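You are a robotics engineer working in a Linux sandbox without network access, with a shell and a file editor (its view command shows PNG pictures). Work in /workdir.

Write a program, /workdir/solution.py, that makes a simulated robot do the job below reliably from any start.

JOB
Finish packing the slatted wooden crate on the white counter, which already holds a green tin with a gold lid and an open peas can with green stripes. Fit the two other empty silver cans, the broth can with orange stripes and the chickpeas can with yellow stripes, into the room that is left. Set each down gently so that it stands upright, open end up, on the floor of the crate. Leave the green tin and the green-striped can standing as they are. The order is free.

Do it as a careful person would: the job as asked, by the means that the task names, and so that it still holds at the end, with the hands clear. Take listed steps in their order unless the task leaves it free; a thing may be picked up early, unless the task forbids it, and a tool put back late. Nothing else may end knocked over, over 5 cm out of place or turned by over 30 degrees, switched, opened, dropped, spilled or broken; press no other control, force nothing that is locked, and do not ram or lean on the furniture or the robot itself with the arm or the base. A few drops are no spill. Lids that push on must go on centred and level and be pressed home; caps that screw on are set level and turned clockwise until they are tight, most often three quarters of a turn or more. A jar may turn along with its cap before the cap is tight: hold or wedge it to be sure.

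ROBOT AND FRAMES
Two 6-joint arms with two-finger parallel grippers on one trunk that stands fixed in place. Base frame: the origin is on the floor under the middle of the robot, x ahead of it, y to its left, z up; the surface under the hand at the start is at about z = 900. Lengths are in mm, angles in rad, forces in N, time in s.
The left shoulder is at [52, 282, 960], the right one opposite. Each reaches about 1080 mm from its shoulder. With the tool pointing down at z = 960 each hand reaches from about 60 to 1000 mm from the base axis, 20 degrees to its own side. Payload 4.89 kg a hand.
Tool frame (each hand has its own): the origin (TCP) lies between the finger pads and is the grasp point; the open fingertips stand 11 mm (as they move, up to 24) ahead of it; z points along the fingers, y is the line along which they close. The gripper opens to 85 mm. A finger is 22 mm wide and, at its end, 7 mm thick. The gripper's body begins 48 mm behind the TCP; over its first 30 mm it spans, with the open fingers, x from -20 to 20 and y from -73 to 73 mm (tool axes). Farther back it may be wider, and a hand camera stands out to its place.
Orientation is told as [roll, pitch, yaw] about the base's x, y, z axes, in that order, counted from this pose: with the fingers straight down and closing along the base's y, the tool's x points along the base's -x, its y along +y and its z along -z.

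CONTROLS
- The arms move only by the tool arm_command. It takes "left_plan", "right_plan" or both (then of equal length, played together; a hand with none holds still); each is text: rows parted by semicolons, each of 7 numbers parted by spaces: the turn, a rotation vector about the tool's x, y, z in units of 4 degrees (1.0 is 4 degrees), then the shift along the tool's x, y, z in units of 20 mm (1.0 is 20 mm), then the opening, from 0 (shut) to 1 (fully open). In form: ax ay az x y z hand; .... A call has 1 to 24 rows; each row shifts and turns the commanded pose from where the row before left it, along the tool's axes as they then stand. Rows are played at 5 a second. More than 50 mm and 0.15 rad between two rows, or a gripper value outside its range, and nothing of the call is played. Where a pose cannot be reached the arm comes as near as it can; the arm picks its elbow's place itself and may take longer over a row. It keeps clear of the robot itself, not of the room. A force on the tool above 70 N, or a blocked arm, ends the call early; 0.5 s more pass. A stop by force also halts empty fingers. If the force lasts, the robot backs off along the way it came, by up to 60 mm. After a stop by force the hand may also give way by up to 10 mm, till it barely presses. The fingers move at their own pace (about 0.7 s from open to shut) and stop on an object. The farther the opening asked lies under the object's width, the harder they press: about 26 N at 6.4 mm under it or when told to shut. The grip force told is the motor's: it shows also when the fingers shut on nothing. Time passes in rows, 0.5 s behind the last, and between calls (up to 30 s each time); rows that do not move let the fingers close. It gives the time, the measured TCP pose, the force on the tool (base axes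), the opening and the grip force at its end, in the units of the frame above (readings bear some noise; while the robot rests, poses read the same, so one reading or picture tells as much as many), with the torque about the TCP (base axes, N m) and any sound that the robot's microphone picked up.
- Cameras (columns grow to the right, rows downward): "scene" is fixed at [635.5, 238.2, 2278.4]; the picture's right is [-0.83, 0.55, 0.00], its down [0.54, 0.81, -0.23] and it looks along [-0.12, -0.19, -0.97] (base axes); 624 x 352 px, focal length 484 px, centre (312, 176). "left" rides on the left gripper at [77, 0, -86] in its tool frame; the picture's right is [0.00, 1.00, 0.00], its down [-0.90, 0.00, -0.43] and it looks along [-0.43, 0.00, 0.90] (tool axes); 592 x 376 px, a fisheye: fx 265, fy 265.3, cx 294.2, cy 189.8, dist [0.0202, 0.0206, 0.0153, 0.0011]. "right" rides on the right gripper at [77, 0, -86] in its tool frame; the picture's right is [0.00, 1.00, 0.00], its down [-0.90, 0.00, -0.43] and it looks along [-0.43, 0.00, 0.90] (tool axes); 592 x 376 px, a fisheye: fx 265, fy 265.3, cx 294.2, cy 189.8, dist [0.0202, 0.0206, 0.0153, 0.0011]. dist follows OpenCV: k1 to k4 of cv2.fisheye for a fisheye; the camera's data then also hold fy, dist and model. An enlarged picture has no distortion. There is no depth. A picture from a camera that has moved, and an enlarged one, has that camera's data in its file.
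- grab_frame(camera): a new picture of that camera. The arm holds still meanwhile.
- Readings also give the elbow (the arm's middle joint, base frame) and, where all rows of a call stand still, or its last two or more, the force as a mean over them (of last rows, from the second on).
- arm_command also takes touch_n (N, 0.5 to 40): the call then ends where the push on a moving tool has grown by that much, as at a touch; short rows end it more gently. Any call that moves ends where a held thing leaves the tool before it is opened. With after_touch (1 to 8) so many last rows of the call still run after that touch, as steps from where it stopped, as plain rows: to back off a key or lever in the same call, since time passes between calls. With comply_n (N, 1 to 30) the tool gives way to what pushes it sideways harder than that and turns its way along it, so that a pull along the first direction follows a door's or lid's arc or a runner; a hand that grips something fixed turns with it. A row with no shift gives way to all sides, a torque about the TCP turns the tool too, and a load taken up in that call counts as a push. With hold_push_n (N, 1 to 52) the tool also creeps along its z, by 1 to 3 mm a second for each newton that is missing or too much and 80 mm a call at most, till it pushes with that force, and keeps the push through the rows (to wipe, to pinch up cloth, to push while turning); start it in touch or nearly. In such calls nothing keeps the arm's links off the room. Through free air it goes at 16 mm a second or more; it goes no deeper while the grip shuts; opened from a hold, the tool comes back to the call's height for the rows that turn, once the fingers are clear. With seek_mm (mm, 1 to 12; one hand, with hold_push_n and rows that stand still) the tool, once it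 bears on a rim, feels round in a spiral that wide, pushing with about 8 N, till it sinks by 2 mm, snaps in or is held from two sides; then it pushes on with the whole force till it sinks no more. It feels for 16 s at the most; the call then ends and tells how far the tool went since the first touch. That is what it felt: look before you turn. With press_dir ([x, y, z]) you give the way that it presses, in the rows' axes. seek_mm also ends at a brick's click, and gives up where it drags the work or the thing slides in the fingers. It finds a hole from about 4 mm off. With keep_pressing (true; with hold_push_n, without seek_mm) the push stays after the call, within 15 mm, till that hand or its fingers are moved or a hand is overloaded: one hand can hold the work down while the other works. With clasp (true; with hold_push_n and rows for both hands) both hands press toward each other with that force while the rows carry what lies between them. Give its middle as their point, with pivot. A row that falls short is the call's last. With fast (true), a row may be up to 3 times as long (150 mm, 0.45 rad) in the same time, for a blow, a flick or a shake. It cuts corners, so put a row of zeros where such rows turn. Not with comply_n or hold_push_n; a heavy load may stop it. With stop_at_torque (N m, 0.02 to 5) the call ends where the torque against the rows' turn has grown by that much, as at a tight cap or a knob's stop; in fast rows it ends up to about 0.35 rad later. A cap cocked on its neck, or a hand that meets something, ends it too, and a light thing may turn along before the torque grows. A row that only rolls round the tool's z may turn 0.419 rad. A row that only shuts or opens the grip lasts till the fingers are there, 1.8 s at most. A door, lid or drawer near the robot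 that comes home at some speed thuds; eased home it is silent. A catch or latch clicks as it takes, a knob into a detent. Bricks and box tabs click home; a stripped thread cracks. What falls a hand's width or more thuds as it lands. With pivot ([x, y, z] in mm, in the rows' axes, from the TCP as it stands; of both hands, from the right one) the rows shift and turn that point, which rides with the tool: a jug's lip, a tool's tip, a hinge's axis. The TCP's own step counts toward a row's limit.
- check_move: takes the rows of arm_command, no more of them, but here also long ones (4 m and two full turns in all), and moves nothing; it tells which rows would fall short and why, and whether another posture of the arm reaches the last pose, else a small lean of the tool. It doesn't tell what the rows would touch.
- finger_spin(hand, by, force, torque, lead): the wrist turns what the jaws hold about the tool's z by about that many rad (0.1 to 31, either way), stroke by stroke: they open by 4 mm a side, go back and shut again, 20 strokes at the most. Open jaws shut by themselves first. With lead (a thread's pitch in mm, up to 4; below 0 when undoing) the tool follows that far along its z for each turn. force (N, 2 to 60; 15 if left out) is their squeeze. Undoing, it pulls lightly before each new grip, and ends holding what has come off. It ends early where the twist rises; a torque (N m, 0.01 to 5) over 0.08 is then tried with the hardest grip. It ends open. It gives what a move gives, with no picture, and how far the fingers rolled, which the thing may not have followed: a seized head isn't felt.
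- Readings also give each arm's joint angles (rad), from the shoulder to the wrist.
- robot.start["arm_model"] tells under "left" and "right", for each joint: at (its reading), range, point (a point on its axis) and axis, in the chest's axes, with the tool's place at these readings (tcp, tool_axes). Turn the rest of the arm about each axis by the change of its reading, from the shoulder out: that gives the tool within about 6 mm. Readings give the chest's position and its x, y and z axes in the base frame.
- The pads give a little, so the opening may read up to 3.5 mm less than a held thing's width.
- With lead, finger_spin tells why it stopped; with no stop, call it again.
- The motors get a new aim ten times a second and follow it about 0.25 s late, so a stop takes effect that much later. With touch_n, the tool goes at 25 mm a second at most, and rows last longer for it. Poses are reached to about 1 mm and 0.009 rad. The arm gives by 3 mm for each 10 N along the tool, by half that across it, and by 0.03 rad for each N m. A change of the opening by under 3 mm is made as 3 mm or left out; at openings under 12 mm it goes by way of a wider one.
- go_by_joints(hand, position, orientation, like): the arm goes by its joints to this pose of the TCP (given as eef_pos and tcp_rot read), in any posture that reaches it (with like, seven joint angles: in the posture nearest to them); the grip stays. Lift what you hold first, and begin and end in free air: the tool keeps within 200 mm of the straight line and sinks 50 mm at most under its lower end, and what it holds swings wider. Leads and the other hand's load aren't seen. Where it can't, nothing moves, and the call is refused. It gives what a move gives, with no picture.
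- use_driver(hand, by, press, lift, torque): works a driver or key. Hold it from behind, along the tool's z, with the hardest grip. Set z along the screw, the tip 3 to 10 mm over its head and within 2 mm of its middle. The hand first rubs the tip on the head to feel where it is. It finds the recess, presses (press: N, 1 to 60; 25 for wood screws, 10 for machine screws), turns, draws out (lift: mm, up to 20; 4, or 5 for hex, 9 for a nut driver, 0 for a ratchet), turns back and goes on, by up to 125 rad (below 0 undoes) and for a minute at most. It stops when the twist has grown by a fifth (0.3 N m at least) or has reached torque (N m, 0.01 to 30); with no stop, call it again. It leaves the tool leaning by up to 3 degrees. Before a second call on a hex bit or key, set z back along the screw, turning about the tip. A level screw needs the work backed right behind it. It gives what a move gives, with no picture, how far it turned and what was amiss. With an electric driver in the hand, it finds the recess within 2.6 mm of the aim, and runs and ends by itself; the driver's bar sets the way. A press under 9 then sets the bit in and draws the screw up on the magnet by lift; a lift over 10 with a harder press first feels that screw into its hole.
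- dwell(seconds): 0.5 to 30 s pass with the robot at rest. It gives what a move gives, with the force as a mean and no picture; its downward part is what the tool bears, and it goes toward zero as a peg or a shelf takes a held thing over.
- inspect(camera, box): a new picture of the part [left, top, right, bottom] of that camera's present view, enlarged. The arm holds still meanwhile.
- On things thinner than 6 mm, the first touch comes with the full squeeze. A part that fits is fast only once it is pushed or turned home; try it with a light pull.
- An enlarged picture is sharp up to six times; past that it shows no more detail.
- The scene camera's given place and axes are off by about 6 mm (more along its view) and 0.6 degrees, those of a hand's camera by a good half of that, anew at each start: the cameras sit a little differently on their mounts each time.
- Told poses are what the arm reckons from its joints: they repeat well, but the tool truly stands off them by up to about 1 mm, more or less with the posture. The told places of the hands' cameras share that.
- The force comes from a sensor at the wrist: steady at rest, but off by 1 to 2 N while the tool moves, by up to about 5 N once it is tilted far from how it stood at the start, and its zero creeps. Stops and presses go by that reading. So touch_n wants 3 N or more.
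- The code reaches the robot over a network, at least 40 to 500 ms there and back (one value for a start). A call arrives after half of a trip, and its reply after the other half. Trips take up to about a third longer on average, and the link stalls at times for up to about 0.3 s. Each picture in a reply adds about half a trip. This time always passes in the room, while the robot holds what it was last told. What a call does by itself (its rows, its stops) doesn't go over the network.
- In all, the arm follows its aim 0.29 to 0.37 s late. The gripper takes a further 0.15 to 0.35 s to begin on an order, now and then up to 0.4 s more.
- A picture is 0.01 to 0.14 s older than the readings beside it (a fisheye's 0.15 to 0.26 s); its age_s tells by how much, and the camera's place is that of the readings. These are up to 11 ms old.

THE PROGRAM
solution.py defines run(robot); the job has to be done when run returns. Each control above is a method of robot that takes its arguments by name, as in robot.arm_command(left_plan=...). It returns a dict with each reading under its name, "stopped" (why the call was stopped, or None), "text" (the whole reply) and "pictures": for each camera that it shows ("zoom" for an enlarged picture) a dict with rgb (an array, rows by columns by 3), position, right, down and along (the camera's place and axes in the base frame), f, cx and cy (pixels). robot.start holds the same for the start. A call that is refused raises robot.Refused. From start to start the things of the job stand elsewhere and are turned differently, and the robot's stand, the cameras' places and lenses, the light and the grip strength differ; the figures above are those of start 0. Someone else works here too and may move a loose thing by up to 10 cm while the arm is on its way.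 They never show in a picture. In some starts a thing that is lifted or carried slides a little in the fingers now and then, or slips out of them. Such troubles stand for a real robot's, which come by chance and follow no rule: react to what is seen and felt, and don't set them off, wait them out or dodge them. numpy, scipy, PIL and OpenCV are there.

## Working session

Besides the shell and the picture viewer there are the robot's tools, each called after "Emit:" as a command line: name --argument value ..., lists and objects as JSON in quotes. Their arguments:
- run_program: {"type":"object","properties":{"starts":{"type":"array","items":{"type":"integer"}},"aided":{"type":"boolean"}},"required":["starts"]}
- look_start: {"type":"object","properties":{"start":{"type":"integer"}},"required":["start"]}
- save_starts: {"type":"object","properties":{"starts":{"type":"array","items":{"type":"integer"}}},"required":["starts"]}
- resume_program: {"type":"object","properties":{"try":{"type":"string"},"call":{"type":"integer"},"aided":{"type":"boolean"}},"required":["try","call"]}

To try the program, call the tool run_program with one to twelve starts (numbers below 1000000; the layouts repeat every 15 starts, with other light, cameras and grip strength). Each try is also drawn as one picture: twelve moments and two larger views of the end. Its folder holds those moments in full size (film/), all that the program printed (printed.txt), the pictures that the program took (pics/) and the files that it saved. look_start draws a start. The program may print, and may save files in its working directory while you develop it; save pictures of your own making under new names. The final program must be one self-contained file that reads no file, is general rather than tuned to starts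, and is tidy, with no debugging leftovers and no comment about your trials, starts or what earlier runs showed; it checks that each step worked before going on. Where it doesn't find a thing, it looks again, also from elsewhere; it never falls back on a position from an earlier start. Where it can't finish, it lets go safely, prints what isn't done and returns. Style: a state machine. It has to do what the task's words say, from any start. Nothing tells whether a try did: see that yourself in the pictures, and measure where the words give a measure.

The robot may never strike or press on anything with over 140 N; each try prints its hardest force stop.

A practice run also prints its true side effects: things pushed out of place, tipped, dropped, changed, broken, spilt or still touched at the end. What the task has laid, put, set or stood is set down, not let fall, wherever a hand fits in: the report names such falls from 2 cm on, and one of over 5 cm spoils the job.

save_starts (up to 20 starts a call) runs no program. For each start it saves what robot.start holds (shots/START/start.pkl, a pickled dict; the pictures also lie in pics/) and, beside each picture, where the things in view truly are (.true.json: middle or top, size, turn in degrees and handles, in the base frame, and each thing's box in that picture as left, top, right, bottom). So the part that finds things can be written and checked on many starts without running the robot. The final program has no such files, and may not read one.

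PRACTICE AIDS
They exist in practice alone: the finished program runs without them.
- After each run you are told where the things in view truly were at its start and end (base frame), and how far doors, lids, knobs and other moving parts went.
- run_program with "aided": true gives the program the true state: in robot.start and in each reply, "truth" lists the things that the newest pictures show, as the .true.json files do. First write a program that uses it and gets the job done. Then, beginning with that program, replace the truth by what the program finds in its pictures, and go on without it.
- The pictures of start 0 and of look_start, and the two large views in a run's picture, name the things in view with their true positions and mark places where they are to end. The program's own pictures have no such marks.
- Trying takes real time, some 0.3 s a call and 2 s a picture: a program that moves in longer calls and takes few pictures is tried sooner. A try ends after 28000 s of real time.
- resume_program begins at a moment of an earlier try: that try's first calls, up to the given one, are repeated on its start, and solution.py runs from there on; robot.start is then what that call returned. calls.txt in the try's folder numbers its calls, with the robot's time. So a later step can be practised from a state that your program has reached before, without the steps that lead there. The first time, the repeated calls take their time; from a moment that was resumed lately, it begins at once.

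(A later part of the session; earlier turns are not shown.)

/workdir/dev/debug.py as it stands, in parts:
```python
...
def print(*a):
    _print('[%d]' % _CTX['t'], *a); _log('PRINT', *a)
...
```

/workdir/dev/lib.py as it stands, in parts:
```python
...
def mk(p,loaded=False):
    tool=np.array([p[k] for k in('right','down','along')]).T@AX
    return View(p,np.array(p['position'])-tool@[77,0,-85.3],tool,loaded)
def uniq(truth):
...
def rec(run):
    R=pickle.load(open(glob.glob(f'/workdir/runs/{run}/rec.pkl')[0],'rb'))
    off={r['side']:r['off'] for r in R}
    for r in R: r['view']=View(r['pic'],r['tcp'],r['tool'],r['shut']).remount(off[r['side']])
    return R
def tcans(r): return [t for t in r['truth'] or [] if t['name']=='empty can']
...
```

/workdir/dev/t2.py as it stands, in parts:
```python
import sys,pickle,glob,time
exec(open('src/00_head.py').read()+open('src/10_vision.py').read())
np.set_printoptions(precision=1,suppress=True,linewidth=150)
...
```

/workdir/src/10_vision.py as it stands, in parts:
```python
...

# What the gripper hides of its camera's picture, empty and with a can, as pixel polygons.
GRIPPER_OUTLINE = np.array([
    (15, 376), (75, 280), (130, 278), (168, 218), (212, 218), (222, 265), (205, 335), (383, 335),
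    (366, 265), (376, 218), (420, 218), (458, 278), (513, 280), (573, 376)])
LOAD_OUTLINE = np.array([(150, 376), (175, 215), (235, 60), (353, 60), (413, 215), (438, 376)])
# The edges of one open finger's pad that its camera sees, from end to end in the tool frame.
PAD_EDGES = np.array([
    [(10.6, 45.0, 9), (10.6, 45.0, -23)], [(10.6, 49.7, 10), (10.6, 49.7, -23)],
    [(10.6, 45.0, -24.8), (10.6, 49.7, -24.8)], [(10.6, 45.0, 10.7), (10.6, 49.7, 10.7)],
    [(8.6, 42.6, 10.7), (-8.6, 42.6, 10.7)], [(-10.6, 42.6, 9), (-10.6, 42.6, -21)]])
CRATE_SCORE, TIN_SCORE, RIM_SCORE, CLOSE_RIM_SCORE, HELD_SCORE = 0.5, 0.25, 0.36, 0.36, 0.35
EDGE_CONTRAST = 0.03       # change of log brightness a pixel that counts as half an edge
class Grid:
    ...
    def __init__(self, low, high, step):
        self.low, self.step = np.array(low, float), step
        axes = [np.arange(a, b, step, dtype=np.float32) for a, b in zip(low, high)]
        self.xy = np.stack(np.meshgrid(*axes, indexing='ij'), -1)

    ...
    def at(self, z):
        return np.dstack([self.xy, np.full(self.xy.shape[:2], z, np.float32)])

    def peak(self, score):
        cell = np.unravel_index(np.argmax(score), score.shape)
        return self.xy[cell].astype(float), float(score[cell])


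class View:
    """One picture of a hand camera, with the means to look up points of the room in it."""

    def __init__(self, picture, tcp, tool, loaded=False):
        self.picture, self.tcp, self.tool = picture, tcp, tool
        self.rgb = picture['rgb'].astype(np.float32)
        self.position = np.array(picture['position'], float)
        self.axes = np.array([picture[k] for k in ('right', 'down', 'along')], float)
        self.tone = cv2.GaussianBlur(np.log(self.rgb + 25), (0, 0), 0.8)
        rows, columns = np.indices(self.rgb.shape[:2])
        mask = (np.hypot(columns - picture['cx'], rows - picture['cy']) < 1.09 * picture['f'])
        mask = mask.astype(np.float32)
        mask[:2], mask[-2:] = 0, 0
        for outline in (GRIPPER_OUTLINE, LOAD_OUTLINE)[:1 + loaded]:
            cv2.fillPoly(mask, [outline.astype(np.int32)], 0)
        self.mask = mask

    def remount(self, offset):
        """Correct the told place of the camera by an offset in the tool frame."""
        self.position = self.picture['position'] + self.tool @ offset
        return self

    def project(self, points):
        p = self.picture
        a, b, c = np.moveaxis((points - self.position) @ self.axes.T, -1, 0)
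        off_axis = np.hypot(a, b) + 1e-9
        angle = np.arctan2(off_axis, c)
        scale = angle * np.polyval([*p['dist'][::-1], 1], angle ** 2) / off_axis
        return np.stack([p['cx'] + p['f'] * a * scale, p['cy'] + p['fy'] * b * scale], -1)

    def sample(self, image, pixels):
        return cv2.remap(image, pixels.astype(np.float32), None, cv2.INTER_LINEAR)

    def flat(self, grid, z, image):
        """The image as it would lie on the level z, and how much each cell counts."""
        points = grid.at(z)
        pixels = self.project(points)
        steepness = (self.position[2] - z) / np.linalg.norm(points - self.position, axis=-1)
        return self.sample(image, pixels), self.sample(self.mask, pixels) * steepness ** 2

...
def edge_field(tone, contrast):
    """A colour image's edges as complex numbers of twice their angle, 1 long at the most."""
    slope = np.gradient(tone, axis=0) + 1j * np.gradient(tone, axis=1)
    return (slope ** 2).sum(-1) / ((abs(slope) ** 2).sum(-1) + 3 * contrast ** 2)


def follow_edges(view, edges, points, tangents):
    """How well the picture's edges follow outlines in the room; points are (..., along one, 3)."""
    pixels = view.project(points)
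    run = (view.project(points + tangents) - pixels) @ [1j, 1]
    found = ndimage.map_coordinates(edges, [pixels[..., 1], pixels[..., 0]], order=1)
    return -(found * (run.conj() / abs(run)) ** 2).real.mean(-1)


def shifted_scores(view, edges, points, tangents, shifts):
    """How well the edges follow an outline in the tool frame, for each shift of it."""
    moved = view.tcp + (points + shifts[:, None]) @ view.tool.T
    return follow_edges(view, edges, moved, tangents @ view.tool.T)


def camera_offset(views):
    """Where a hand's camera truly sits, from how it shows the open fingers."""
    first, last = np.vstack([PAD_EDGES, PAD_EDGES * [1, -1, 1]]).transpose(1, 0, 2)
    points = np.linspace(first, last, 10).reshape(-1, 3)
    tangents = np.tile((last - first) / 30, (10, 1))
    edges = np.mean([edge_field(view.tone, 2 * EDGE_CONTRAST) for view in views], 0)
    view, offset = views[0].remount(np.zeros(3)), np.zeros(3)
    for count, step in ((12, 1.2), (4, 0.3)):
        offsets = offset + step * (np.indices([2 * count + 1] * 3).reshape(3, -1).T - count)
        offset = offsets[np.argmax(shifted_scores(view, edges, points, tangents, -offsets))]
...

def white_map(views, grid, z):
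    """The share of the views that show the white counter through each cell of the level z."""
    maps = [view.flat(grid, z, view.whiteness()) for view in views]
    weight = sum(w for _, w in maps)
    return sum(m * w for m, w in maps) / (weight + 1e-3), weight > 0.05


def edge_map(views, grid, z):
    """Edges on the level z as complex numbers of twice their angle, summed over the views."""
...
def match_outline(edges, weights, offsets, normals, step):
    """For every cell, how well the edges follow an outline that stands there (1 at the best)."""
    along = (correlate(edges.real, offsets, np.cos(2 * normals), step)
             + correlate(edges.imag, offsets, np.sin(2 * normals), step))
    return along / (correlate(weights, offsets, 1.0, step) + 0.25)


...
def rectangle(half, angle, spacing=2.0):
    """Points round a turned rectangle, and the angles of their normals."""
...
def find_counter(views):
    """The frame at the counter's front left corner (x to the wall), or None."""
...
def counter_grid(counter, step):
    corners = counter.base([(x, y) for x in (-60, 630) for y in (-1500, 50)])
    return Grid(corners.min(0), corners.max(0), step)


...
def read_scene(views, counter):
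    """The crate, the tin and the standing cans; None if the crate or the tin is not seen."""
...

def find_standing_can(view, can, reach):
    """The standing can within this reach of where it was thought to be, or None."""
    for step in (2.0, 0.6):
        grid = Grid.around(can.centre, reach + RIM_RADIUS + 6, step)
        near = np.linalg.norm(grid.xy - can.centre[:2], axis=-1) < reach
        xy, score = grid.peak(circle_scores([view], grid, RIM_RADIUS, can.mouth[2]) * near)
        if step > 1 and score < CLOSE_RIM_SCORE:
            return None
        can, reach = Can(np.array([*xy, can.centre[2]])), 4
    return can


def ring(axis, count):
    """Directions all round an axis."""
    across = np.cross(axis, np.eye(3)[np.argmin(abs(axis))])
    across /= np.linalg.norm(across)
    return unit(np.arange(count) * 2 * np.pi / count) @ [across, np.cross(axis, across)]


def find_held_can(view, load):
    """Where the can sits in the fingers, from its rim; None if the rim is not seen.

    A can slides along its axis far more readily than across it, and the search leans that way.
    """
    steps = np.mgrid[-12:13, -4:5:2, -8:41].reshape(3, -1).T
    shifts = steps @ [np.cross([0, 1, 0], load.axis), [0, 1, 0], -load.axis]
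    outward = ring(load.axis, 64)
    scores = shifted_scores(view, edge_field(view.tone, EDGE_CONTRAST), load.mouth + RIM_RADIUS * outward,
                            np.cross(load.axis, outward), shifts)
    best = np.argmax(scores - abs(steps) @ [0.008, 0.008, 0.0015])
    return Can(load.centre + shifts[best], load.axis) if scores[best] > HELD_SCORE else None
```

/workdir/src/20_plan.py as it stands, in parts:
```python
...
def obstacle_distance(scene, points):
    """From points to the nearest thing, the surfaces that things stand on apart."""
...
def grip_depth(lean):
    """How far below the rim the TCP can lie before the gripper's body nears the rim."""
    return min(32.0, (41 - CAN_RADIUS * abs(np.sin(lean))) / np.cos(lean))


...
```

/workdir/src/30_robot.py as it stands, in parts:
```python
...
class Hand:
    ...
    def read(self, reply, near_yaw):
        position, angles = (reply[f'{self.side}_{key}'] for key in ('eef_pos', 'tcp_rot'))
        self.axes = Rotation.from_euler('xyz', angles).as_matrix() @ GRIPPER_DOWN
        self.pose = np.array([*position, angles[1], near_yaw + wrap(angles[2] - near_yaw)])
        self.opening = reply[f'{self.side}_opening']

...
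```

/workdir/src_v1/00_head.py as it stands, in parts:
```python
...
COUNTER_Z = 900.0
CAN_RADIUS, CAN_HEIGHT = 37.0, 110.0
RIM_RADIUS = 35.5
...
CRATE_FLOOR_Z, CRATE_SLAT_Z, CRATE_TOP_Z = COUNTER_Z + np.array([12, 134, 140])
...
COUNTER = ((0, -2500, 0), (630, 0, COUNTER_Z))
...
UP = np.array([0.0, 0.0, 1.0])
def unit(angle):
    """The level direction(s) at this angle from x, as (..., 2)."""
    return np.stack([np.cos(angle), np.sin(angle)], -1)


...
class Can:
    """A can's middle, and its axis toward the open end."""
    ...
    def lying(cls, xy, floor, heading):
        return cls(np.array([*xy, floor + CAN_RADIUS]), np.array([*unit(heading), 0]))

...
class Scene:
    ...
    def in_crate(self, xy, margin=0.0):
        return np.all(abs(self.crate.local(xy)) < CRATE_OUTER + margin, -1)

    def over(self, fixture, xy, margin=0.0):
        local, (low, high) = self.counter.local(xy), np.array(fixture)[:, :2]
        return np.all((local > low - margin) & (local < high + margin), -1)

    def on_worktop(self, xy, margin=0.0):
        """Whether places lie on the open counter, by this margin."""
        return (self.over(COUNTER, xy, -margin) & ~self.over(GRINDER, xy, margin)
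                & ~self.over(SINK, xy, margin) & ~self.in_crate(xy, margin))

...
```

View /workdir/t.png

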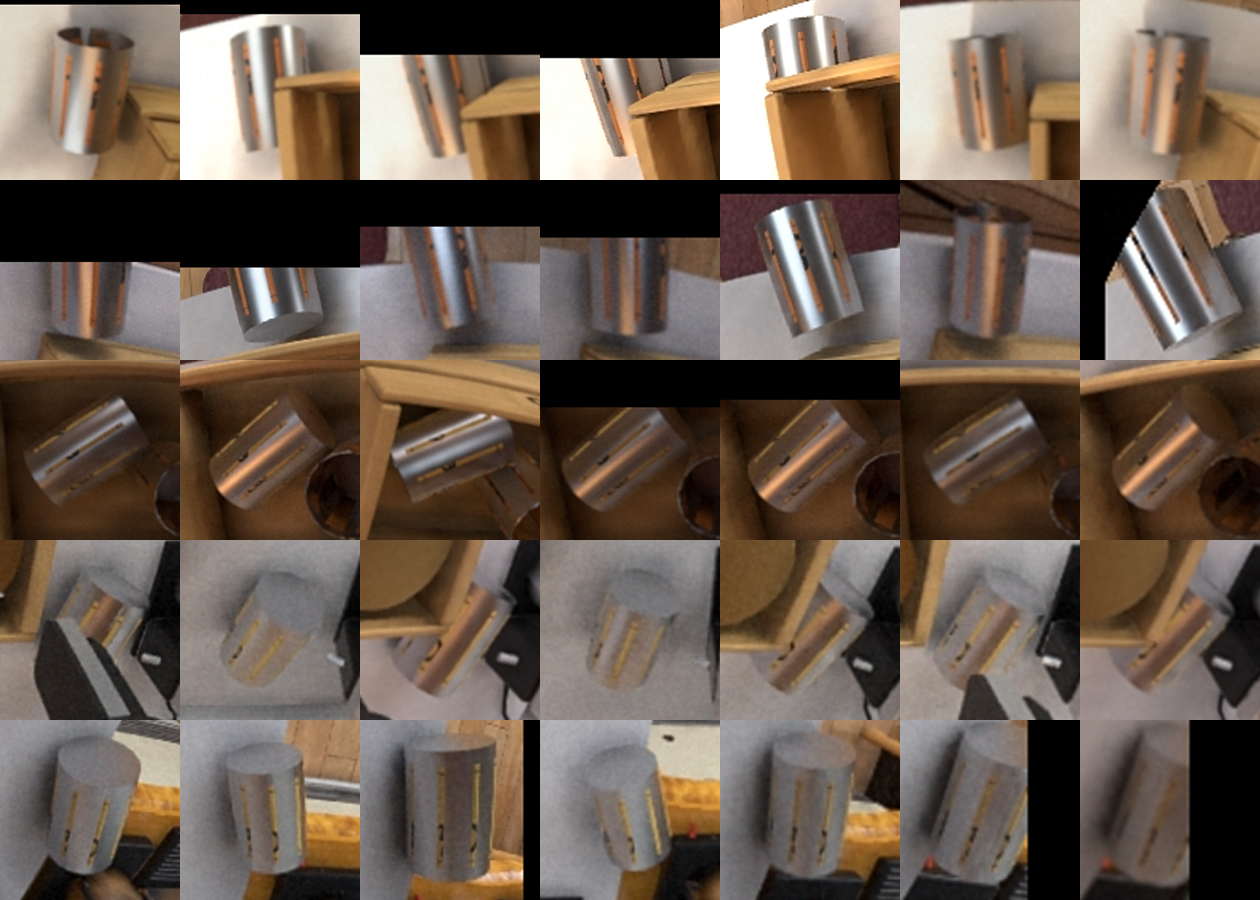

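```bash
cd /workdir && rm -rf src_v2 && cp -r src src_v2 && python3 - <<'E'
p='src/10_vision.py'; s=open(p).read()
s=s.replace('''# What the gripper hides of its camera's picture, empty and with a can, as pixel polygons.''','''# What the gripper hides of its camera's picture, as a polygon of pixels.''')
s=s.replace('''LOAD_OUTLINE = np.array([(150, 376), (175, 215), (235, 60), (353, 60), (413, 215), (438, 376)])\n''','')
s=s.replace("def __init__(self, picture, tcp, tool, loaded=False):","def __init__(self, picture, tcp, tool):")
s=s.replace('''        for outline in (GRIPPER_OUTLINE, LOAD_OUTLINE)[:1 + loaded]:
            cv2.fillPoly(mask, [outline.astype(np.int32)], 0)
        self.mask = mask
''','''        self.mask = cv2.fillPoly(mask, [GRIPPER_OUTLINE.astype(np.int32)], 0)
        self.edges = edge_field(self.tone, EDGE_CONTRAST)
''')
a=s.index("def follow_edges"); b=s.index("def white_map")
s=s[:a]+'''def follow_edges(view, edges, points, tangents):
    """How well the picture's edges follow lines in the room at these points, and the pixels there."""
    pixels = view.project(points)
    run = (view.project(points + tangents) - pixels) @ [1j, 1] + 1e-9
    found = view.sample(edges.real, pixels) + 1j * view.sample(edges.imag, pixels)
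    return -(found * (run.conj() / abs(run)) ** 2).real, pixels


def camera_offset(views):
    """Where a hand's camera truly sits, from how it shows the open fingers."""
    first, last = np.vstack([PAD_EDGES, PAD_EDGES * [1, -1, 1]]).transpose(1, 0, 2)
    points = np.linspace(first, last, 10).reshape(-1, 3)
    tangents = np.tile((last - first) / 30, (10, 1))
    edges = np.mean([edge_field(view.tone, 2 * EDGE_CONTRAST) for view in views], 0)
    view, offset = views[0].remount(np.zeros(3)), np.zeros(3)
    for count, step in ((12, 1.2), (4, 0.3)):
        offsets = offset + step * (np.indices([2 * count + 1] * 3).reshape(3, -1).T - count)
        moved = view.tcp + (points - offsets[:, None]) @ view.tool.T
        offset = offsets[np.argmax(follow_edges(view, edges, moved, tangents @ view.tool.T)[0].sum(1))]
    return offset


'''+s[b:]
a=s.index("def find_standing_can")
s=s[:a]+'''def ring(axis, count):
    """Directions all round an axis."""
    across = np.cross(axis, np.eye(3)[np.argmin(abs(axis))])
    across /= np.linalg.norm(across)
    return unit(np.arange(count) * 2 * np.pi / count) @ [across, np.cross(axis, across)]


def can_outlines(eye):
    """A can's mouth, bottom and two sides for cameras at these places, all in the can's own axes.

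    Gives points along them, their tangents, and which of the points the can itself does not hide.
    """
    half, (flat, height) = CAN_HEIGHT / 2, np.split(eye, [2], 1)
    circle = np.arange(32) * np.pi / 16
    rim = RIM_RADIUS * unit(circle)
    facing = flat @ unit(circle).T > RIM_RADIUS
    crossing = rim + (flat[:, None] - rim) * CAN_HEIGHT / np.maximum(height + half, CAN_HEIGHT)[:, None]
    through_mouth = (height > half) & (np.linalg.norm(crossing, axis=-1) < RIM_RADIUS)
    off_axis = np.linalg.norm(flat, axis=1, keepdims=True)
    graze = np.arccos(RIM_RADIUS / np.maximum(off_axis, RIM_RADIUS)) * np.repeat([-1, 1], 8)
    angles = np.hstack([np.tile(circle, (len(eye), 2)), np.arctan2(flat[:, 1:], flat[:, :1]) + graze])
    heights = np.concatenate([np.repeat([half, -half], 32), np.tile(np.linspace(6 - half, half - 6, 8), 2)])
    on_side = np.broadcast_to(abs(heights) < half, angles.shape)
    points = np.dstack([RIM_RADIUS * unit(angles), np.broadcast_to(heights, angles.shape)])
    tangents = np.dstack([unit(angles + np.pi / 2) * ~on_side[..., None], on_side])
    seen = np.hstack([facing | (height > half), facing | (height < -half) | through_mouth, graze != 0])
    return points, tangents, seen


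def outline_scores(views, blur, centres, axes, hinge):
    """How well the pictures' edges follow the outlines of cans whose axes are square to the hinge."""
    frames = np.stack([np.broadcast_to(hinge, axes.shape), np.cross(axes, hinge), axes], 1)
    total, count = 0, 0
    for view in views:
        points, tangents, seen = can_outlines(np.einsum('nij,nj->ni', frames, view.position - centres))
        found, pixels = follow_edges(view, ndimage.gaussian_filter(view.edges, blur),
                                     centres[:, None] + points @ frames, tangents @ frames)
        weights = seen * view.sample(view.mask, pixels)
        total, count = total + (found * weights).sum(1), count + weights.sum(1)
    return total / (count + 15)


def fit_can(views, can, hinge, pivot, reach):
    """The can near this guess that matches the pictures best, and its score.

    The can is turned about a hinge through the pivot, and shifted across its axis, along the hinge
    and along its axis. reach holds the most that is tried of these four.
    """
    directions = np.array([np.cross(hinge, can.axis), hinge, can.axis])
    reach, best = np.array(reach, float), np.zeros(4)
    coarse = np.array([0.08, 3, 3, 3])
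    for span, step, blur in ((reach, coarse, 3.0), (np.minimum(reach, coarse), coarse / 4, 1.0)):
        ranges = [size * np.arange(-count, count + 1) for size, count in zip(step, span // step)]
        tries = best + np.stack(np.meshgrid(*ranges), -1).reshape(-1, 4)
        turns = Rotation.from_rotvec(tries[:, :1] * hinge)
        centres = pivot + turns.apply(can.centre - pivot + tries[:, 1:] @ directions)
        axes = turns.apply(can.axis)
        scores = outline_scores(views, blur, centres, axes, hinge)
        k = np.argmax(scores - GUESS_WEIGHT * abs(tries) @ (1 / np.maximum(reach, 1e-9)))
        best = tries[k]
    return Can(centres[k], axes[k]), scores[k]


def find_standing_can(view, can, reach):
    """The standing can within this reach of where it was thought to be, or None."""
    found, score = fit_can([view], can, np.array([0.0, 1.0, 0.0]), can.centre, (0, reach, reach, 0))
    return found if score > OUTLINE_SCORE else None


def find_held_can(view, can):
    """The can between the fingers, where it may have slid or swung; None if it is not seen."""
    found, score = fit_can([view], can, view.tool[:, 1], view.tcp, (0.5, 9, 2.5, 36))
    return found if score > OUTLINE_SCORE else None
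'''
s=s.replace("CRATE_SCORE, TIN_SCORE, RIM_SCORE, CLOSE_RIM_SCORE, HELD_SCORE = 0.5, 0.25, 0.36, 0.36, 0.35","CRATE_SCORE, TIN_SCORE, RIM_SCORE, OUTLINE_SCORE = 0.5, 0.25, 0.36, 0.3\nGUESS_WEIGHT = 0.05        # what it costs a can's score to stray as far from the guess as it may")
open(p,'w').write(s)
E
sed -i "s/View(r\['pic'\],r\['tcp'\],r\['tool'\],r\['shut'\])/View(r['pic'],r['tcp'],r['tool'])/; s/,tool,loaded)/,tool)/" dev/lib.py
cat > dev/tf.py <<'E'
# close-look and in-hand fits against the truth
exec(open('/workdir/dev/lib.py').read())
import os
for a in sys.argv[2:]:
    if '=' in a: exec(a)
out=[]
for d in sorted(glob.glob('/workdir/runs/'+sys.argv[1]+'*/rec.pkl')):
    run=d.split('/')[3]; R=rec(run); line=[]
    for r in R:
        if r['state'] not in('approach','grasp','carry','set_down') or not tcans(r): continue
        v=r['view']; t=min(tcans(r),key=lambda t:np.linalg.norm(t['centre']-v.tcp)); c=np.array(t['centre'])
        pitch=np.arcsin(np.clip(v.tool[2,0],-1,1))
        if r['state']=='approach':
            g=Can(c+(5,-4,0)); f,s=fit_can([v],g,np.array([0,1.,0]),g.centre,(0,125,125,0))
            g=Can(c+(5,300,0)*np.array([1,np.sign(c[1]),1])); s2=fit_can([v],g,np.array([0,1.,0]),g.centre,(0,125,125,0))[1]
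        else:
            h=v.tool[:,1]; ax=UP-h*h[2]; ax/=np.linalg.norm(ax)
            g=Can(v.tcp-(55-grip_depth(pitch))*ax,ax); f,s=fit_can([v],g,h,v.tcp,(0.5,9,2.5,36)); s2=0
        e=(f.centre-c); tl=np.degrees(np.arccos(min(f.axis[2],1)))
        out.append((r['state'][0]=='a',pitch,np.hypot(*e[:2]),e[2],tl-t['tilt'],s,s2))
        if np.linalg.norm(e)>4.5 or abs(tl-t['tilt'])>5 or s<.33: print(run,r['state'],'p%.1f'%pitch,e,'tilt %.0f/%d'%(tl,t['tilt']),'s %.2f'%s)
o=np.array(out); np.set_printoptions(precision=2)
for k in(1,0):
    q=o[o[:,0]==k]; print('approach' if k else 'held',len(q),'rms',np.sqrt((q[:,2:5]**2).mean(0)),'mean',q[:,2:5].mean(0),'score',np.percentile(q[:,5],[0,5,50]),'false',q[:,6].max())
E
(time python3 dev/tf.py 010) > /tmp/a.txt 2>&1 & (python3 dev/tf.py 011) > /tmp/b.txt 2>&1; wait; tail -30 /tmp/a.txt /tmp/b.txt 2>/dev/null || (tail -n 30 /tmp/a.txt; tail -n 40 /tmp/b.txt)
```

```text
010_start45 grasp p0.0 [-1.6 -2.3 -0.3] tilt 1/0 s 0.26
010_start45 set_down p-0.0 [-1.  -0.5  0.6] tilt 0/0 s 0.28
010_start45 set_down p-0.0 [-1.3 -0.8  0.5] tilt 0/0 s 0.31
010_start45 grasp p0.0 [-0.4  4.8  0.3] tilt 1/0 s 0.32
010_start45 set_down p0.0 [-1.1  4.2  3. ] tilt 1/1 s 0.35
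010_start46 set_down p-0.0 [-0.2 -2.1 -0. ] tilt 0/0 s 0.31
010_start46 set_down p0.4 [ 0.4 -0.2  4.7] tilt 1/0 s 0.52
010_start47 grasp p-0.0 [-1.9 -2.7  1.5] tilt 0/0 s 0.31
010_start47 set_down p0.0 [-1.6 -2.4  2.8] tilt 0/1 s 0.28
010_start47 set_down p-0.0 [-2.1 -1.9 -0.1] tilt 1/0 s 0.27
010_start48 carry p0.0 [-2.  -2.5  3.2] tilt 3/4 s 0.43
010_start48 set_down p-0.0 [-0.8 -1.5  0.6] tilt 3/4 s 0.29
010_start48 set_down p-0.0 [-1.3 -2.4  1.2] tilt 3/4 s 0.30
010_start48 grasp p0.4 [ 1.2 -0.5 -4.4] tilt 0/0 s 0.52
010_start50 set_down p0.2 [-0.6 -2.7  4.5] tilt 1/1 s 0.48
010_start51 set_down p0.0 [-0.1  2.1  1.1] tilt 0/0 s 0.33
010_start51 set_down p0.2 [ 1.1  2.2 -1.1] tilt 0/1 s 0.32
010_start52 set_down p0.0 [-0.3 -2.3 -1.5] tilt 1/0 s 0.27
010_start52 set_down p0.0 [ 0.1 -0.7 -3.5] tilt 1/1 s 0.32
010_start52 set_down p0.2 [-0.7  2.2 -1. ] tilt 0/1 s 0.33
approach 16 rms [1.38 0.   0.  ] mean [1.25 0.   0.  ] score [0.46 0.47 0.52] false 0.2748608281381798
held 82 rms [2.09 1.76 0.68] mean [1.88 0.27 0.17] score [0.26 0.28 0.41] false 0.0

real	0m49.303s
user	0m46.098s
sys	0m2.206s
011_start53 grasp p0.0 [-0.7 -2.6 -1. ] tilt 1/0 s 0.26
011_start53 set_down p0.0 [-0.6 -1.9  1.1] tilt 0/0 s 0.21
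011_start53 set_down p0.0 [-1.2 -1.7  0.9] tilt 0/0 s 0.23
011_start54 set_down p-0.0 [-2.  -2.7  1.7] tilt 0/0 s 0.31
011_start54 set_down p-0.0 [-1.9 -2.7  1.4] tilt 0/0 s 0.32
011_start55 carry p0.4 [ 0.6 -1.6  5.6] tilt 1/1 s 0.51
011_start56 set_down p-0.2 [-1.1  0.2 -2.4] tilt 1/1 s 0.33
011_start57 grasp p0.0 [ 0.7 -3.2 -1.2] tilt 1/0 s 0.27
011_start57 set_down p-0.0 [-0.5 -3.  -2.1] tilt 0/1 s 0.31
011_start57 carry p0.0 [-0.6  3.1  4.2] tilt 0/1 s 0.49
011_start57 carry p0.0 [-0.8  3.2  3.4] tilt 0/1 s 0.41
011_start58 set_down p-0.0 [-1.4 -0.6 -1.2] tilt 0/1 s 0.33
011_start58 grasp p0.3 [ 1.8  1.  -3.7] tilt 1/0 s 0.31
011_start61 grasp p-0.0 [-1.9 -1.7  1.3] tilt 0/0 s 0.28
011_start61 carry p0.0 [-2.5 -3.   7. ] tilt 1/0 s 0.41
011_start61 set_down p-0.0 [-2.4 -3.   5.9] tilt 1/0 s 0.37
011_start61 set_down p0.0 [-1.9 -2.9  7.1] tilt 1/1 s 0.34
011_start61 carry p0.4 [ 1.8 -3.6  2.6] tilt 3/1 s 0.44
011_start61 set_down p0.4 [ 2.8 -4.2  1.4] tilt 2/2 s 0.41
011_start62 carry p-0.0 [-0.3 -1.1 -1.7] tilt 1/0 s 0.32
011_start62 set_down p0.0 [-0.6  1.6 -4.5] tilt 1/1 s 0.34
011_start62 set_down p-0.0 [-1.3  0.8  4.3] tilt 2/0 s 0.42
approach 23 rms [1.21 0.   0.  ] mean [1.07 0.   0.  ] score [0.39 0.45 0.52] false 0.2835058938667624
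held 117 rms [2.18 2.21 0.86] mean [1.94 0.24 0.32] score [0.21 0.31 0.42] false 0.0
```

```bash
cd /workdir && for r in 36.5 37.2; do (python3 dev/tf.py 011 RIM_RADIUS=$r > /tmp/a$r.txt 2>&1 &) ; done; sleep 85; for r in 36.5 37.2; do echo $r; wc -l < /tmp/a$r.txt; tail -n 8 /tmp/a$r.txt; done
```

```text
36.5
24
011_start60 grasp p0.0 [ 2.2 -2.4 -3.7] tilt 1/0 s 0.36
011_start61 grasp p-0.0 [-0.5 -0.8  1.4] tilt 0/0 s 0.27
011_start61 set_down p0.4 [ 2.  -2.8  4.3] tilt 2/2 s 0.42
011_start62 grasp p-0.0 [ 0.3 -1.3  0.8] tilt 0/0 s 0.28
011_start62 set_down p0.0 [-0.3  0.9 -0.7] tilt 1/1 s 0.30
011_start62 set_down p0.0 [-0.  -0.3  0. ] tilt 1/1 s 0.30
approach 23 rms [1.24 0.   0.  ] mean [1.09 0.   0.  ] score [0.34 0.36 0.45] false 0.28850988008982
held 117 rms [1.55 2.68 0.9 ] mean [ 1.32 -0.87  0.31] score [0.21 0.29 0.41] false 0.0
37.2
46
011_start62 set_down p0.0 [ 0.4  2.2 -2.2] tilt 1/1 s 0.29
011_start62 set_down p0.0 [ 0.7  1.  -0.8] tilt 1/1 s 0.30
011_start62 carry p-0.0 [-0.2 -1.9 -4.5] tilt 1/0 s 0.49
011_start62 set_down p-0.0 [-0.7 -1.7  5.1] tilt 3/0 s 0.41
011_start63 grasp p0.0 [ 3.   2.2 -5.4] tilt 0/0 s 0.42
011_start64 grasp p0.6 [ 0.7 -0.6 -6.1] tilt 0/0 s 0.46
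approach 23 rms [1.56 0.   0.  ] mean [1.38 0.   0.  ] score [0.26 0.3  0.36] false 0.2894017972675701
held 117 rms [1.61 3.59 1.01] mean [ 1.36 -1.84  0.43] score [0.22 0.29 0.41] false 0.0
```

```bash
cd /workdir && python3 - <<'E'
p='src/10_vision.py'; s=open(p).read()
s=s.replace('''    half, (flat, height) = CAN_HEIGHT / 2, np.split(eye, [2], 1)
''','''    half, radius, (flat, height) = CAN_HEIGHT / 2, RIM_RADIUS + 0.5, np.split(eye, [2], 1)
''')
a=s.index("    circle = np.arange(32)"); b=s.index("def outline_scores")
s=s[:a]+s[a:b].replace('RIM_RADIUS','radius')+s[b:]
s+='''

def end_roughness(views, can):
    """How uneven the pictures show the can's end at its mouth; None if none shows that end."""
    disc = can.mouth + np.multiply.outer([8, 16, 24], ring(can.axis, 16))
    roughness = []
    for view in views:
        sight, pixels = view.position - can.mouth, view.project(disc)
        width = 2 * CAN_RADIUS * view.picture['f'] * (sight @ can.axis) / (sight @ sight)
        if width > 12 and view.sample(view.mask, pixels).all():
            roughness.append((width, view.sample(abs(view.edges), pixels).mean()))
    return max(roughness)[1] if roughness else None


def find_lying_can(views, scene):
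    """The clearest can that lies on the counter or in the crate, or None."""
    grid, fits = counter_grid(scene.counter, 3.0), []
    headings = np.radians(np.arange(0, 180, 10))
    for floor, where in ((COUNTER_Z, scene.on_worktop(grid.xy, -10) & ~scene.in_crate(grid.xy, 25)),
                         (CRATE_FLOOR_Z, scene.in_crate(grid.xy, -40))):
        edges, weights = edge_map(views, grid, floor + CAN_RADIUS)
        scores = np.array([match_outline(edges, weights, *rectangle((CAN_HEIGHT / 2, CAN_RADIUS), heading),
                                         grid.step) for heading in headings])
        score = scores.max(0) * where * (obstacle_distance(scene, grid.at(floor + CAN_RADIUS)) > 25)
        for xy, cell, s in grid.peaks(score, 20)[:8]:
            can = Can.lying(xy, floor, headings[np.argmax(scores[:, cell[0], cell[1]])])
            nearest = sorted(views, key=lambda view: np.linalg.norm(view.position - can.centre))[:3]
            fits.append((*fit_can(nearest, can, UP, can.centre, (0.17, 12, 0, 12)), s))
    return sorted(fits, key=lambda fit: -fit[1])
'''
s=s.replace('''        return self.xy[cell].astype(float), float(score[cell])
''','''        return self.xy[cell].astype(float), float(score[cell])

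    def peaks(self, score, apart):
        top = (score == ndimage.maximum_filter(score, 2 * int(apart / self.step) + 1)) & (score > 0)
        return sorted(((self.xy[tuple(c)].astype(float), c, score[tuple(c)]) for c in np.argwhere(top)), key=lambda p: -p[2])
''')
open(p,'w').write(s)
E
cat > dev/tl.py <<'E'
exec(open('/workdir/dev/lib.py').read())
import re
for run in sys.argv[1:]:
    R=rec(run); steps=sorted({r['step'] for r in R if r['state']=='survey'})
    counter=find_counter([r['view'] for r in R if r['state']=='orient'][-6:])
    for st in steps[:4]:
        rs=[r for r in R if r['step']==st]; V=[r['view'] for r in rs]
        T=[t['centre'] for r in rs for t in tcans(r) if t['tilt']>45]
        sc=read_scene(V,counter); t=time.time(); fits=find_lying_can(V,sc); t=time.time()-t
        print(run[-2:],len(V),len(sc.cans),T[:1],'|',' '.join('%s%.2f/%.2f'%('*' if T and np.linalg.norm(c.centre-T[0])<12 else '',s,s0) for c,s,s0 in fits[:5]),fits[0][0].centre,fits[0][0].axis,[end_roughness(V,Can(fits[0][0].centre,k*fits[0][0].axis)) for k in(1,-1)],'%.0fs'%t)
E
(python3 dev/tl.py 013_start75 013_start76 013_start77 > /tmp/a.txt 2>&1 &) ; python3 dev/tl.py 013_start80 013_start81 013_start82 013_start83; sleep 5; cat /tmp/a.txt
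```

```text
80 6 3 [] | 0.21/0.21 0.18/0.27 0.18/0.27 0.18/0.27 0.15/0.27 [ 482.4 -882.3  937. ] [1. 0. 0.] [None, None] 4s
80 6 2 [[841.0, 359.0, 936.0]] | 0.19/0.21 0.18/0.28 0.17/0.26 0.16/0.26 0.15/0.15 [ 482.4 -882.3  937. ] [1. 0. 0.] [None, None] 5s
80 8 2 [[841.0, 359.0, 936.0]] | 0.23/0.24 0.17/0.25 0.17/0.25 0.16/0.25 0.14/0.25 [ 480.9 -882.3  937. ] [1. 0. 0.] [None, None] 6s
80 8 2 [[841.0, 359.0, 936.0]] | 0.27/0.23 0.25/0.28 0.19/0.20 0.15/0.22 0.14/0.22 [ 482.4 -833.3  937. ] [ 1.  -0.1  0. ] [None, None] 6s
81 6 3 [] | 0.12/0.23 0.12/0.11 0.06/0.20 0.06/0.20 0.06/0.18 [ 522. -811.  937.] [-0.  1.  0.] [np.float32(0.14265124), None] 5s
81 6 2 [[643.0, 621.0, 936.0]] | *0.33/0.24 0.15/0.13 0.12/0.24 0.08/0.20 0.08/0.19 [642.9 620.9 937. ] [0.9 0.3 0. ] [None, np.float32(0.109790556)] 5s
81 8 2 [[643.0, 621.0, 936.0]] | *0.41/0.26 0.25/0.18 0.08/0.19 0.08/0.19 0.07/0.18 [640.7 618.8 937. ] [0.9 0.3 0. ] [None, np.float32(0.1498654)] 4s
81 8 2 [[643.0, 621.0, 936.0]] | *0.45/0.21 0.18/0.23 0.13/0.20 0.12/0.21 0.11/0.20 [639.2 617.4 937. ] [0.9 0.3 0. ] [None, np.float32(0.09472293)] 6s
82 6 3 [] | 0.18/0.22 0.12/0.21 0.10/0.19 0.09/0.18 0.06/0.25 [557.2 587.  937. ] [1. 0. 0.] [None, np.float32(0.07656402)] 6s
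82 5 3 [] | 0.17/0.21 0.15/0.16 0.14/0.25 0.13/0.25 0.12/0.19 [557.2 587.  937. ] [1. 0. 0.] [None, np.float32(0.11693549)] 5s
82 6 3 [] | 0.18/0.22 0.12/0.23 0.11/0.15 0.11/0.19 0.09/0.10 [557.2 587.  937. ] [1. 0. 0.] [None, np.float32(0.08934373)] 5s
83 6 3 [] | 0.19/0.16 0.18/0.18 0.17/0.16 0.17/0.16 0.11/0.22 [ 558.  -783.6  937. ] [1. 0. 0.] [None, None] 4s
83 6 3 [] | 0.21/0.18 0.20/0.16 0.16/0.17 0.11/0.23 0.08/0.19 [981.  623.4 937. ] [0. 1. 0.] [None, np.float32(0.7180729)] 6s
83 6 3 [] | 0.21/0.21 0.14/0.18 0.13/0.14 0.11/0.19 0.10/0.20 [ 546.  -783.5  937. ] [1. 0. 0.] [None, None] 5s
83 6 3 [] | 0.16/0.17 0.13/0.15 0.11/0.16 0.10/0.16 0.10/0.17 [558.  629.4 937. ] [1. 0. 0.] [None, np.float32(0.12392656)] 6s
75 6 3 [] | 0.18/0.25 0.17/0.18 0.16/0.25 0.16/0.16 0.14/0.16 [497.2 -24.  937. ] [0. 1. 0.] [np.float32(0.033278447), np.float32(0.047377627)] 5s
75 6 2 [[550.0, -185.0, 936.0]] | 0.19/0.23 0.18/0.15 0.18/0.22 0.18/0.24 0.16/0.27 [498. -33. 937.] [0. 1. 0.] [np.float32(0.038697395), np.float32(0.030668346)] 5s
75 8 2 [[550.0, -185.0, 936.0]] | 0.20/0.25 0.18/0.20 0.16/0.24 0.16/0.14 0.15/0.23 [498.8 -90.  937. ] [-0.  1.  0.] [np.float32(0.02463246), np.float32(0.56359464)] 5s
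75 8 2 [[550.0, -185.0, 936.0]] | 0.25/0.27 0.16/0.15 0.13/0.28 0.10/0.21 0.09/0.12 [ 484.5 -825.   937. ] [1. 0. 0.] [None, None] 5s
76 6 3 [] | 0.21/0.21 0.18/0.30 0.18/0.30 0.16/0.30 0.15/0.11 [ 484.5 -877.   937. ] [1. 0. 0.] [None, None] 5s
76 6 2 [[468.0, -147.0, 935.0]] | 0.39/0.35 0.39/0.34 0.36/0.29 0.21/0.30 0.19/0.28 [ 485.3 -138.7  937. ] [1.  0.1 0. ] [None, None] 6s
76 8 2 [[468.0, -147.0, 935.0]] | 0.38/0.32 0.25/0.28 0.24/0.23 0.23/0.30 0.21/0.30 [ 486. -169.  937.] [ 1. -0.  0.] [None, None] 5s
76 8 2 [[468.0, -147.0, 935.0]] | 0.42/0.29 0.32/0.31 0.27/0.27 0.27/0.27 0.22/0.30 [486. -64. 937.] [1. 0. 0.] [None, None] 6s
77 6 3 [] | 0.23/0.15 0.21/0.16 0.21/0.17 0.20/0.19 0.15/0.24 [ 552.  -172.8  949. ] [1. 0. 0.] [None, None] 6s
77 6 3 [] | 0.20/0.19 0.13/0.11 0.13/0.18 0.12/0.16 0.11/0.22 [ 484.5 -877.   937. ] [1. 0. 0.] [None, None] 5s
77 6 2 [[568.0, -120.0, 948.0]] | *0.33/0.27 0.20/0.20 0.20/0.17 0.17/0.22 0.16/0.19 [ 568.2 -119.9  949. ] [-0.5  0.9  0. ] [np.float32(0.51476914), None] 5s
77 8 2 [[568.0, -120.0, 948.0]] | *0.40/0.18 0.23/0.20 0.23/0.26 0.13/0.21 0.12/0.16 [ 565.7 -123.5  949. ] [-0.6  0.8  0. ] [np.float32(0.21759336), np.float32(0.07188606)] 5s
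```

```bash
cd /workdir && python3 - <<'E'
p='src/10_vision.py'; s=open(p).read()
a=s.index("def find_lying_can")
s=s[:a]+'''def new_edges(view, earlier):
    """The edges of a picture that the earlier one from about the same place does not have."""
    before = min(earlier, key=lambda other: np.linalg.norm(other.position - view.position))
    now, then = (abs(ndimage.gaussian_filter(each.edges, 1.5)) for each in (view, before))
    return np.maximum(now - ndimage.maximum_filter(then, 7), 0).astype(np.float32)


def find_lying_can(views, earlier, scene):
    """A can that has fallen over since the earlier pictures, or None. Its open end is a guess."""
    grid, level = counter_grid(scene.counter, 4.0), COUNTER_Z + CAN_RADIUS
    maps = [view.flat(grid, level, new_edges(view, earlier)) for view in views]
    change = sum(m * w for m, w in maps) / (sum(w for _, w in maps) + 0.3)
    change = ndimage.gaussian_filter(change, 25 / grid.step) * scene.over(COUNTER, grid.xy, 10)
    fits = []
    for _ in range(4):
        xy, c = grid.peak(change)
        change[np.linalg.norm(grid.xy - xy, axis=-1) < 60] = 0
        can = Can.lying(xy, CRATE_FLOOR_Z if scene.in_crate(xy) else COUNTER_Z, 0.0)
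        nearest = sorted(views, key=lambda view: np.linalg.norm(view.position - can.centre))[:3]
        fits.append((*fit_can(nearest, can, UP, can.centre, (1.6, 30, 0, 30)), c, xy))
    return fits
'''
a=s.index("\n    def peaks"); b=s.index("\n\nclass View")
s=s[:a]+s[b:]
open(p,'w').write(s)
E
cat > dev/tl.py <<'E'
exec(open('/workdir/dev/lib.py').read())
import re
for run in sys.argv[1:]:
    R=rec(run); steps=sorted({r['step'] for r in R if r['state']=='survey'})
    counter=find_counter([r['view'] for r in R if r['state']=='orient'][-6:])
    E=[r['view'] for r in R if r['step']<=steps[0]]
    for st in steps[1:4]:
        rs=[r for r in R if r['step']==st]; V=[r['view'] for r in rs]
        T=[t['centre'] for r in rs for t in tcans(r) if t['tilt']>45]
        sc=read_scene(V,counter); t=time.time(); fits=find_lying_can(V,E,sc); t=time.time()-t
        print(run[-2:],len(V),len(sc.cans),T[:1],'|',' '.join('%s%.2f/%.3f(%.0f)'%('*' if T and np.linalg.norm(c.centre-T[0])<12 else '',s,s0,np.linalg.norm(xy-T[0][:2]) if T else -1) for c,s,s0,xy in fits[:5]),'%.0fs'%t)
E
(python3 dev/tl.py 013_start75 013_start76 013_start77 > /tmp/a.txt 2>&1 &) ; python3 dev/tl.py 013_start80 013_start81 013_start83; sleep 25; cat /tmp/a.txt
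```

```text
80 6 2 [[841.0, 359.0, 936.0]] | 0.17/0.199(41) 0.22/0.089(31) 0.13/0.076(64) 0.06/0.071(101) 11s
80 8 2 [[841.0, 359.0, 936.0]] | 0.16/0.164(44) 0.12/0.157(329) 0.11/0.135(619) 0.20/0.122(291) 8s
80 8 2 [[841.0, 359.0, 936.0]] | 0.19/0.237(36) 0.08/0.201(46) *0.24/0.137(26) 0.12/0.134(248) 13s
81 6 2 [[643.0, 621.0, 936.0]] | 0.17/0.241(59) 0.06/0.122(81) 0.06/0.098(85) *0.42/0.077(25) 14s
81 8 2 [[643.0, 621.0, 936.0]] | 0.22/0.255(51) *0.43/0.160(9) -0.01/0.148(1370) 0.04/0.132(75) 14s
81 8 2 [[643.0, 621.0, 936.0]] | 0.16/0.157(64) 0.07/0.133(1203) 0.04/0.129(1475) 0.04/0.129(373) 14s
83 6 3 [] | 0.04/0.063(-1) 0.12/0.036(-1) 0.03/0.029(-1) 0.11/0.024(-1) 15s
83 6 3 [] | 0.16/0.175(-1) 0.18/0.096(-1) 0.17/0.074(-1) 0.16/0.074(-1) 14s
83 6 3 [] | 0.06/0.172(-1) 0.15/0.115(-1) 0.13/0.101(-1) 0.14/0.081(-1) 15s
75 6 2 [[550.0, -185.0, 936.0]] | 0.19/0.341(33) 0.09/0.210(45) 0.39/0.189(63) 0.16/0.127(76) 11s
75 8 2 [[550.0, -185.0, 936.0]] | *0.24/0.288(35) 0.18/0.177(40) 0.34/0.177(64) 0.09/0.138(461) 8s
75 8 2 [[550.0, -185.0, 936.0]] | *0.30/0.337(30) *0.30/0.236(39) 0.35/0.173(63) 0.14/0.158(863) 13s
76 6 2 [[468.0, -147.0, 935.0]] | 0.39/0.369(21) 0.38/0.227(69) 0.38/0.203(59) 0.13/0.087(81) 13s
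76 8 2 [[468.0, -147.0, 935.0]] | 0.41/0.367(21) 0.38/0.203(71) 0.28/0.181(59) 0.06/0.124(751) 14s
76 8 2 [[468.0, -147.0, 935.0]] | 0.36/0.351(20) 0.34/0.211(66) 0.27/0.178(60) 0.08/0.146(80) 14s
77 6 3 [] | 0.10/0.124(-1) 0.16/0.081(-1) 0.11/0.070(-1) 0.13/0.050(-1) 14s
77 6 2 [[568.0, -120.0, 948.0]] | *0.34/0.321(7) 0.25/0.175(66) 0.21/0.161(61) 0.23/0.145(58) 15s
77 8 2 [[568.0, -120.0, 948.0]] | *0.40/0.275(2) 0.19/0.161(59) 0.12/0.160(556) 0.13/0.152(63) 14s
```

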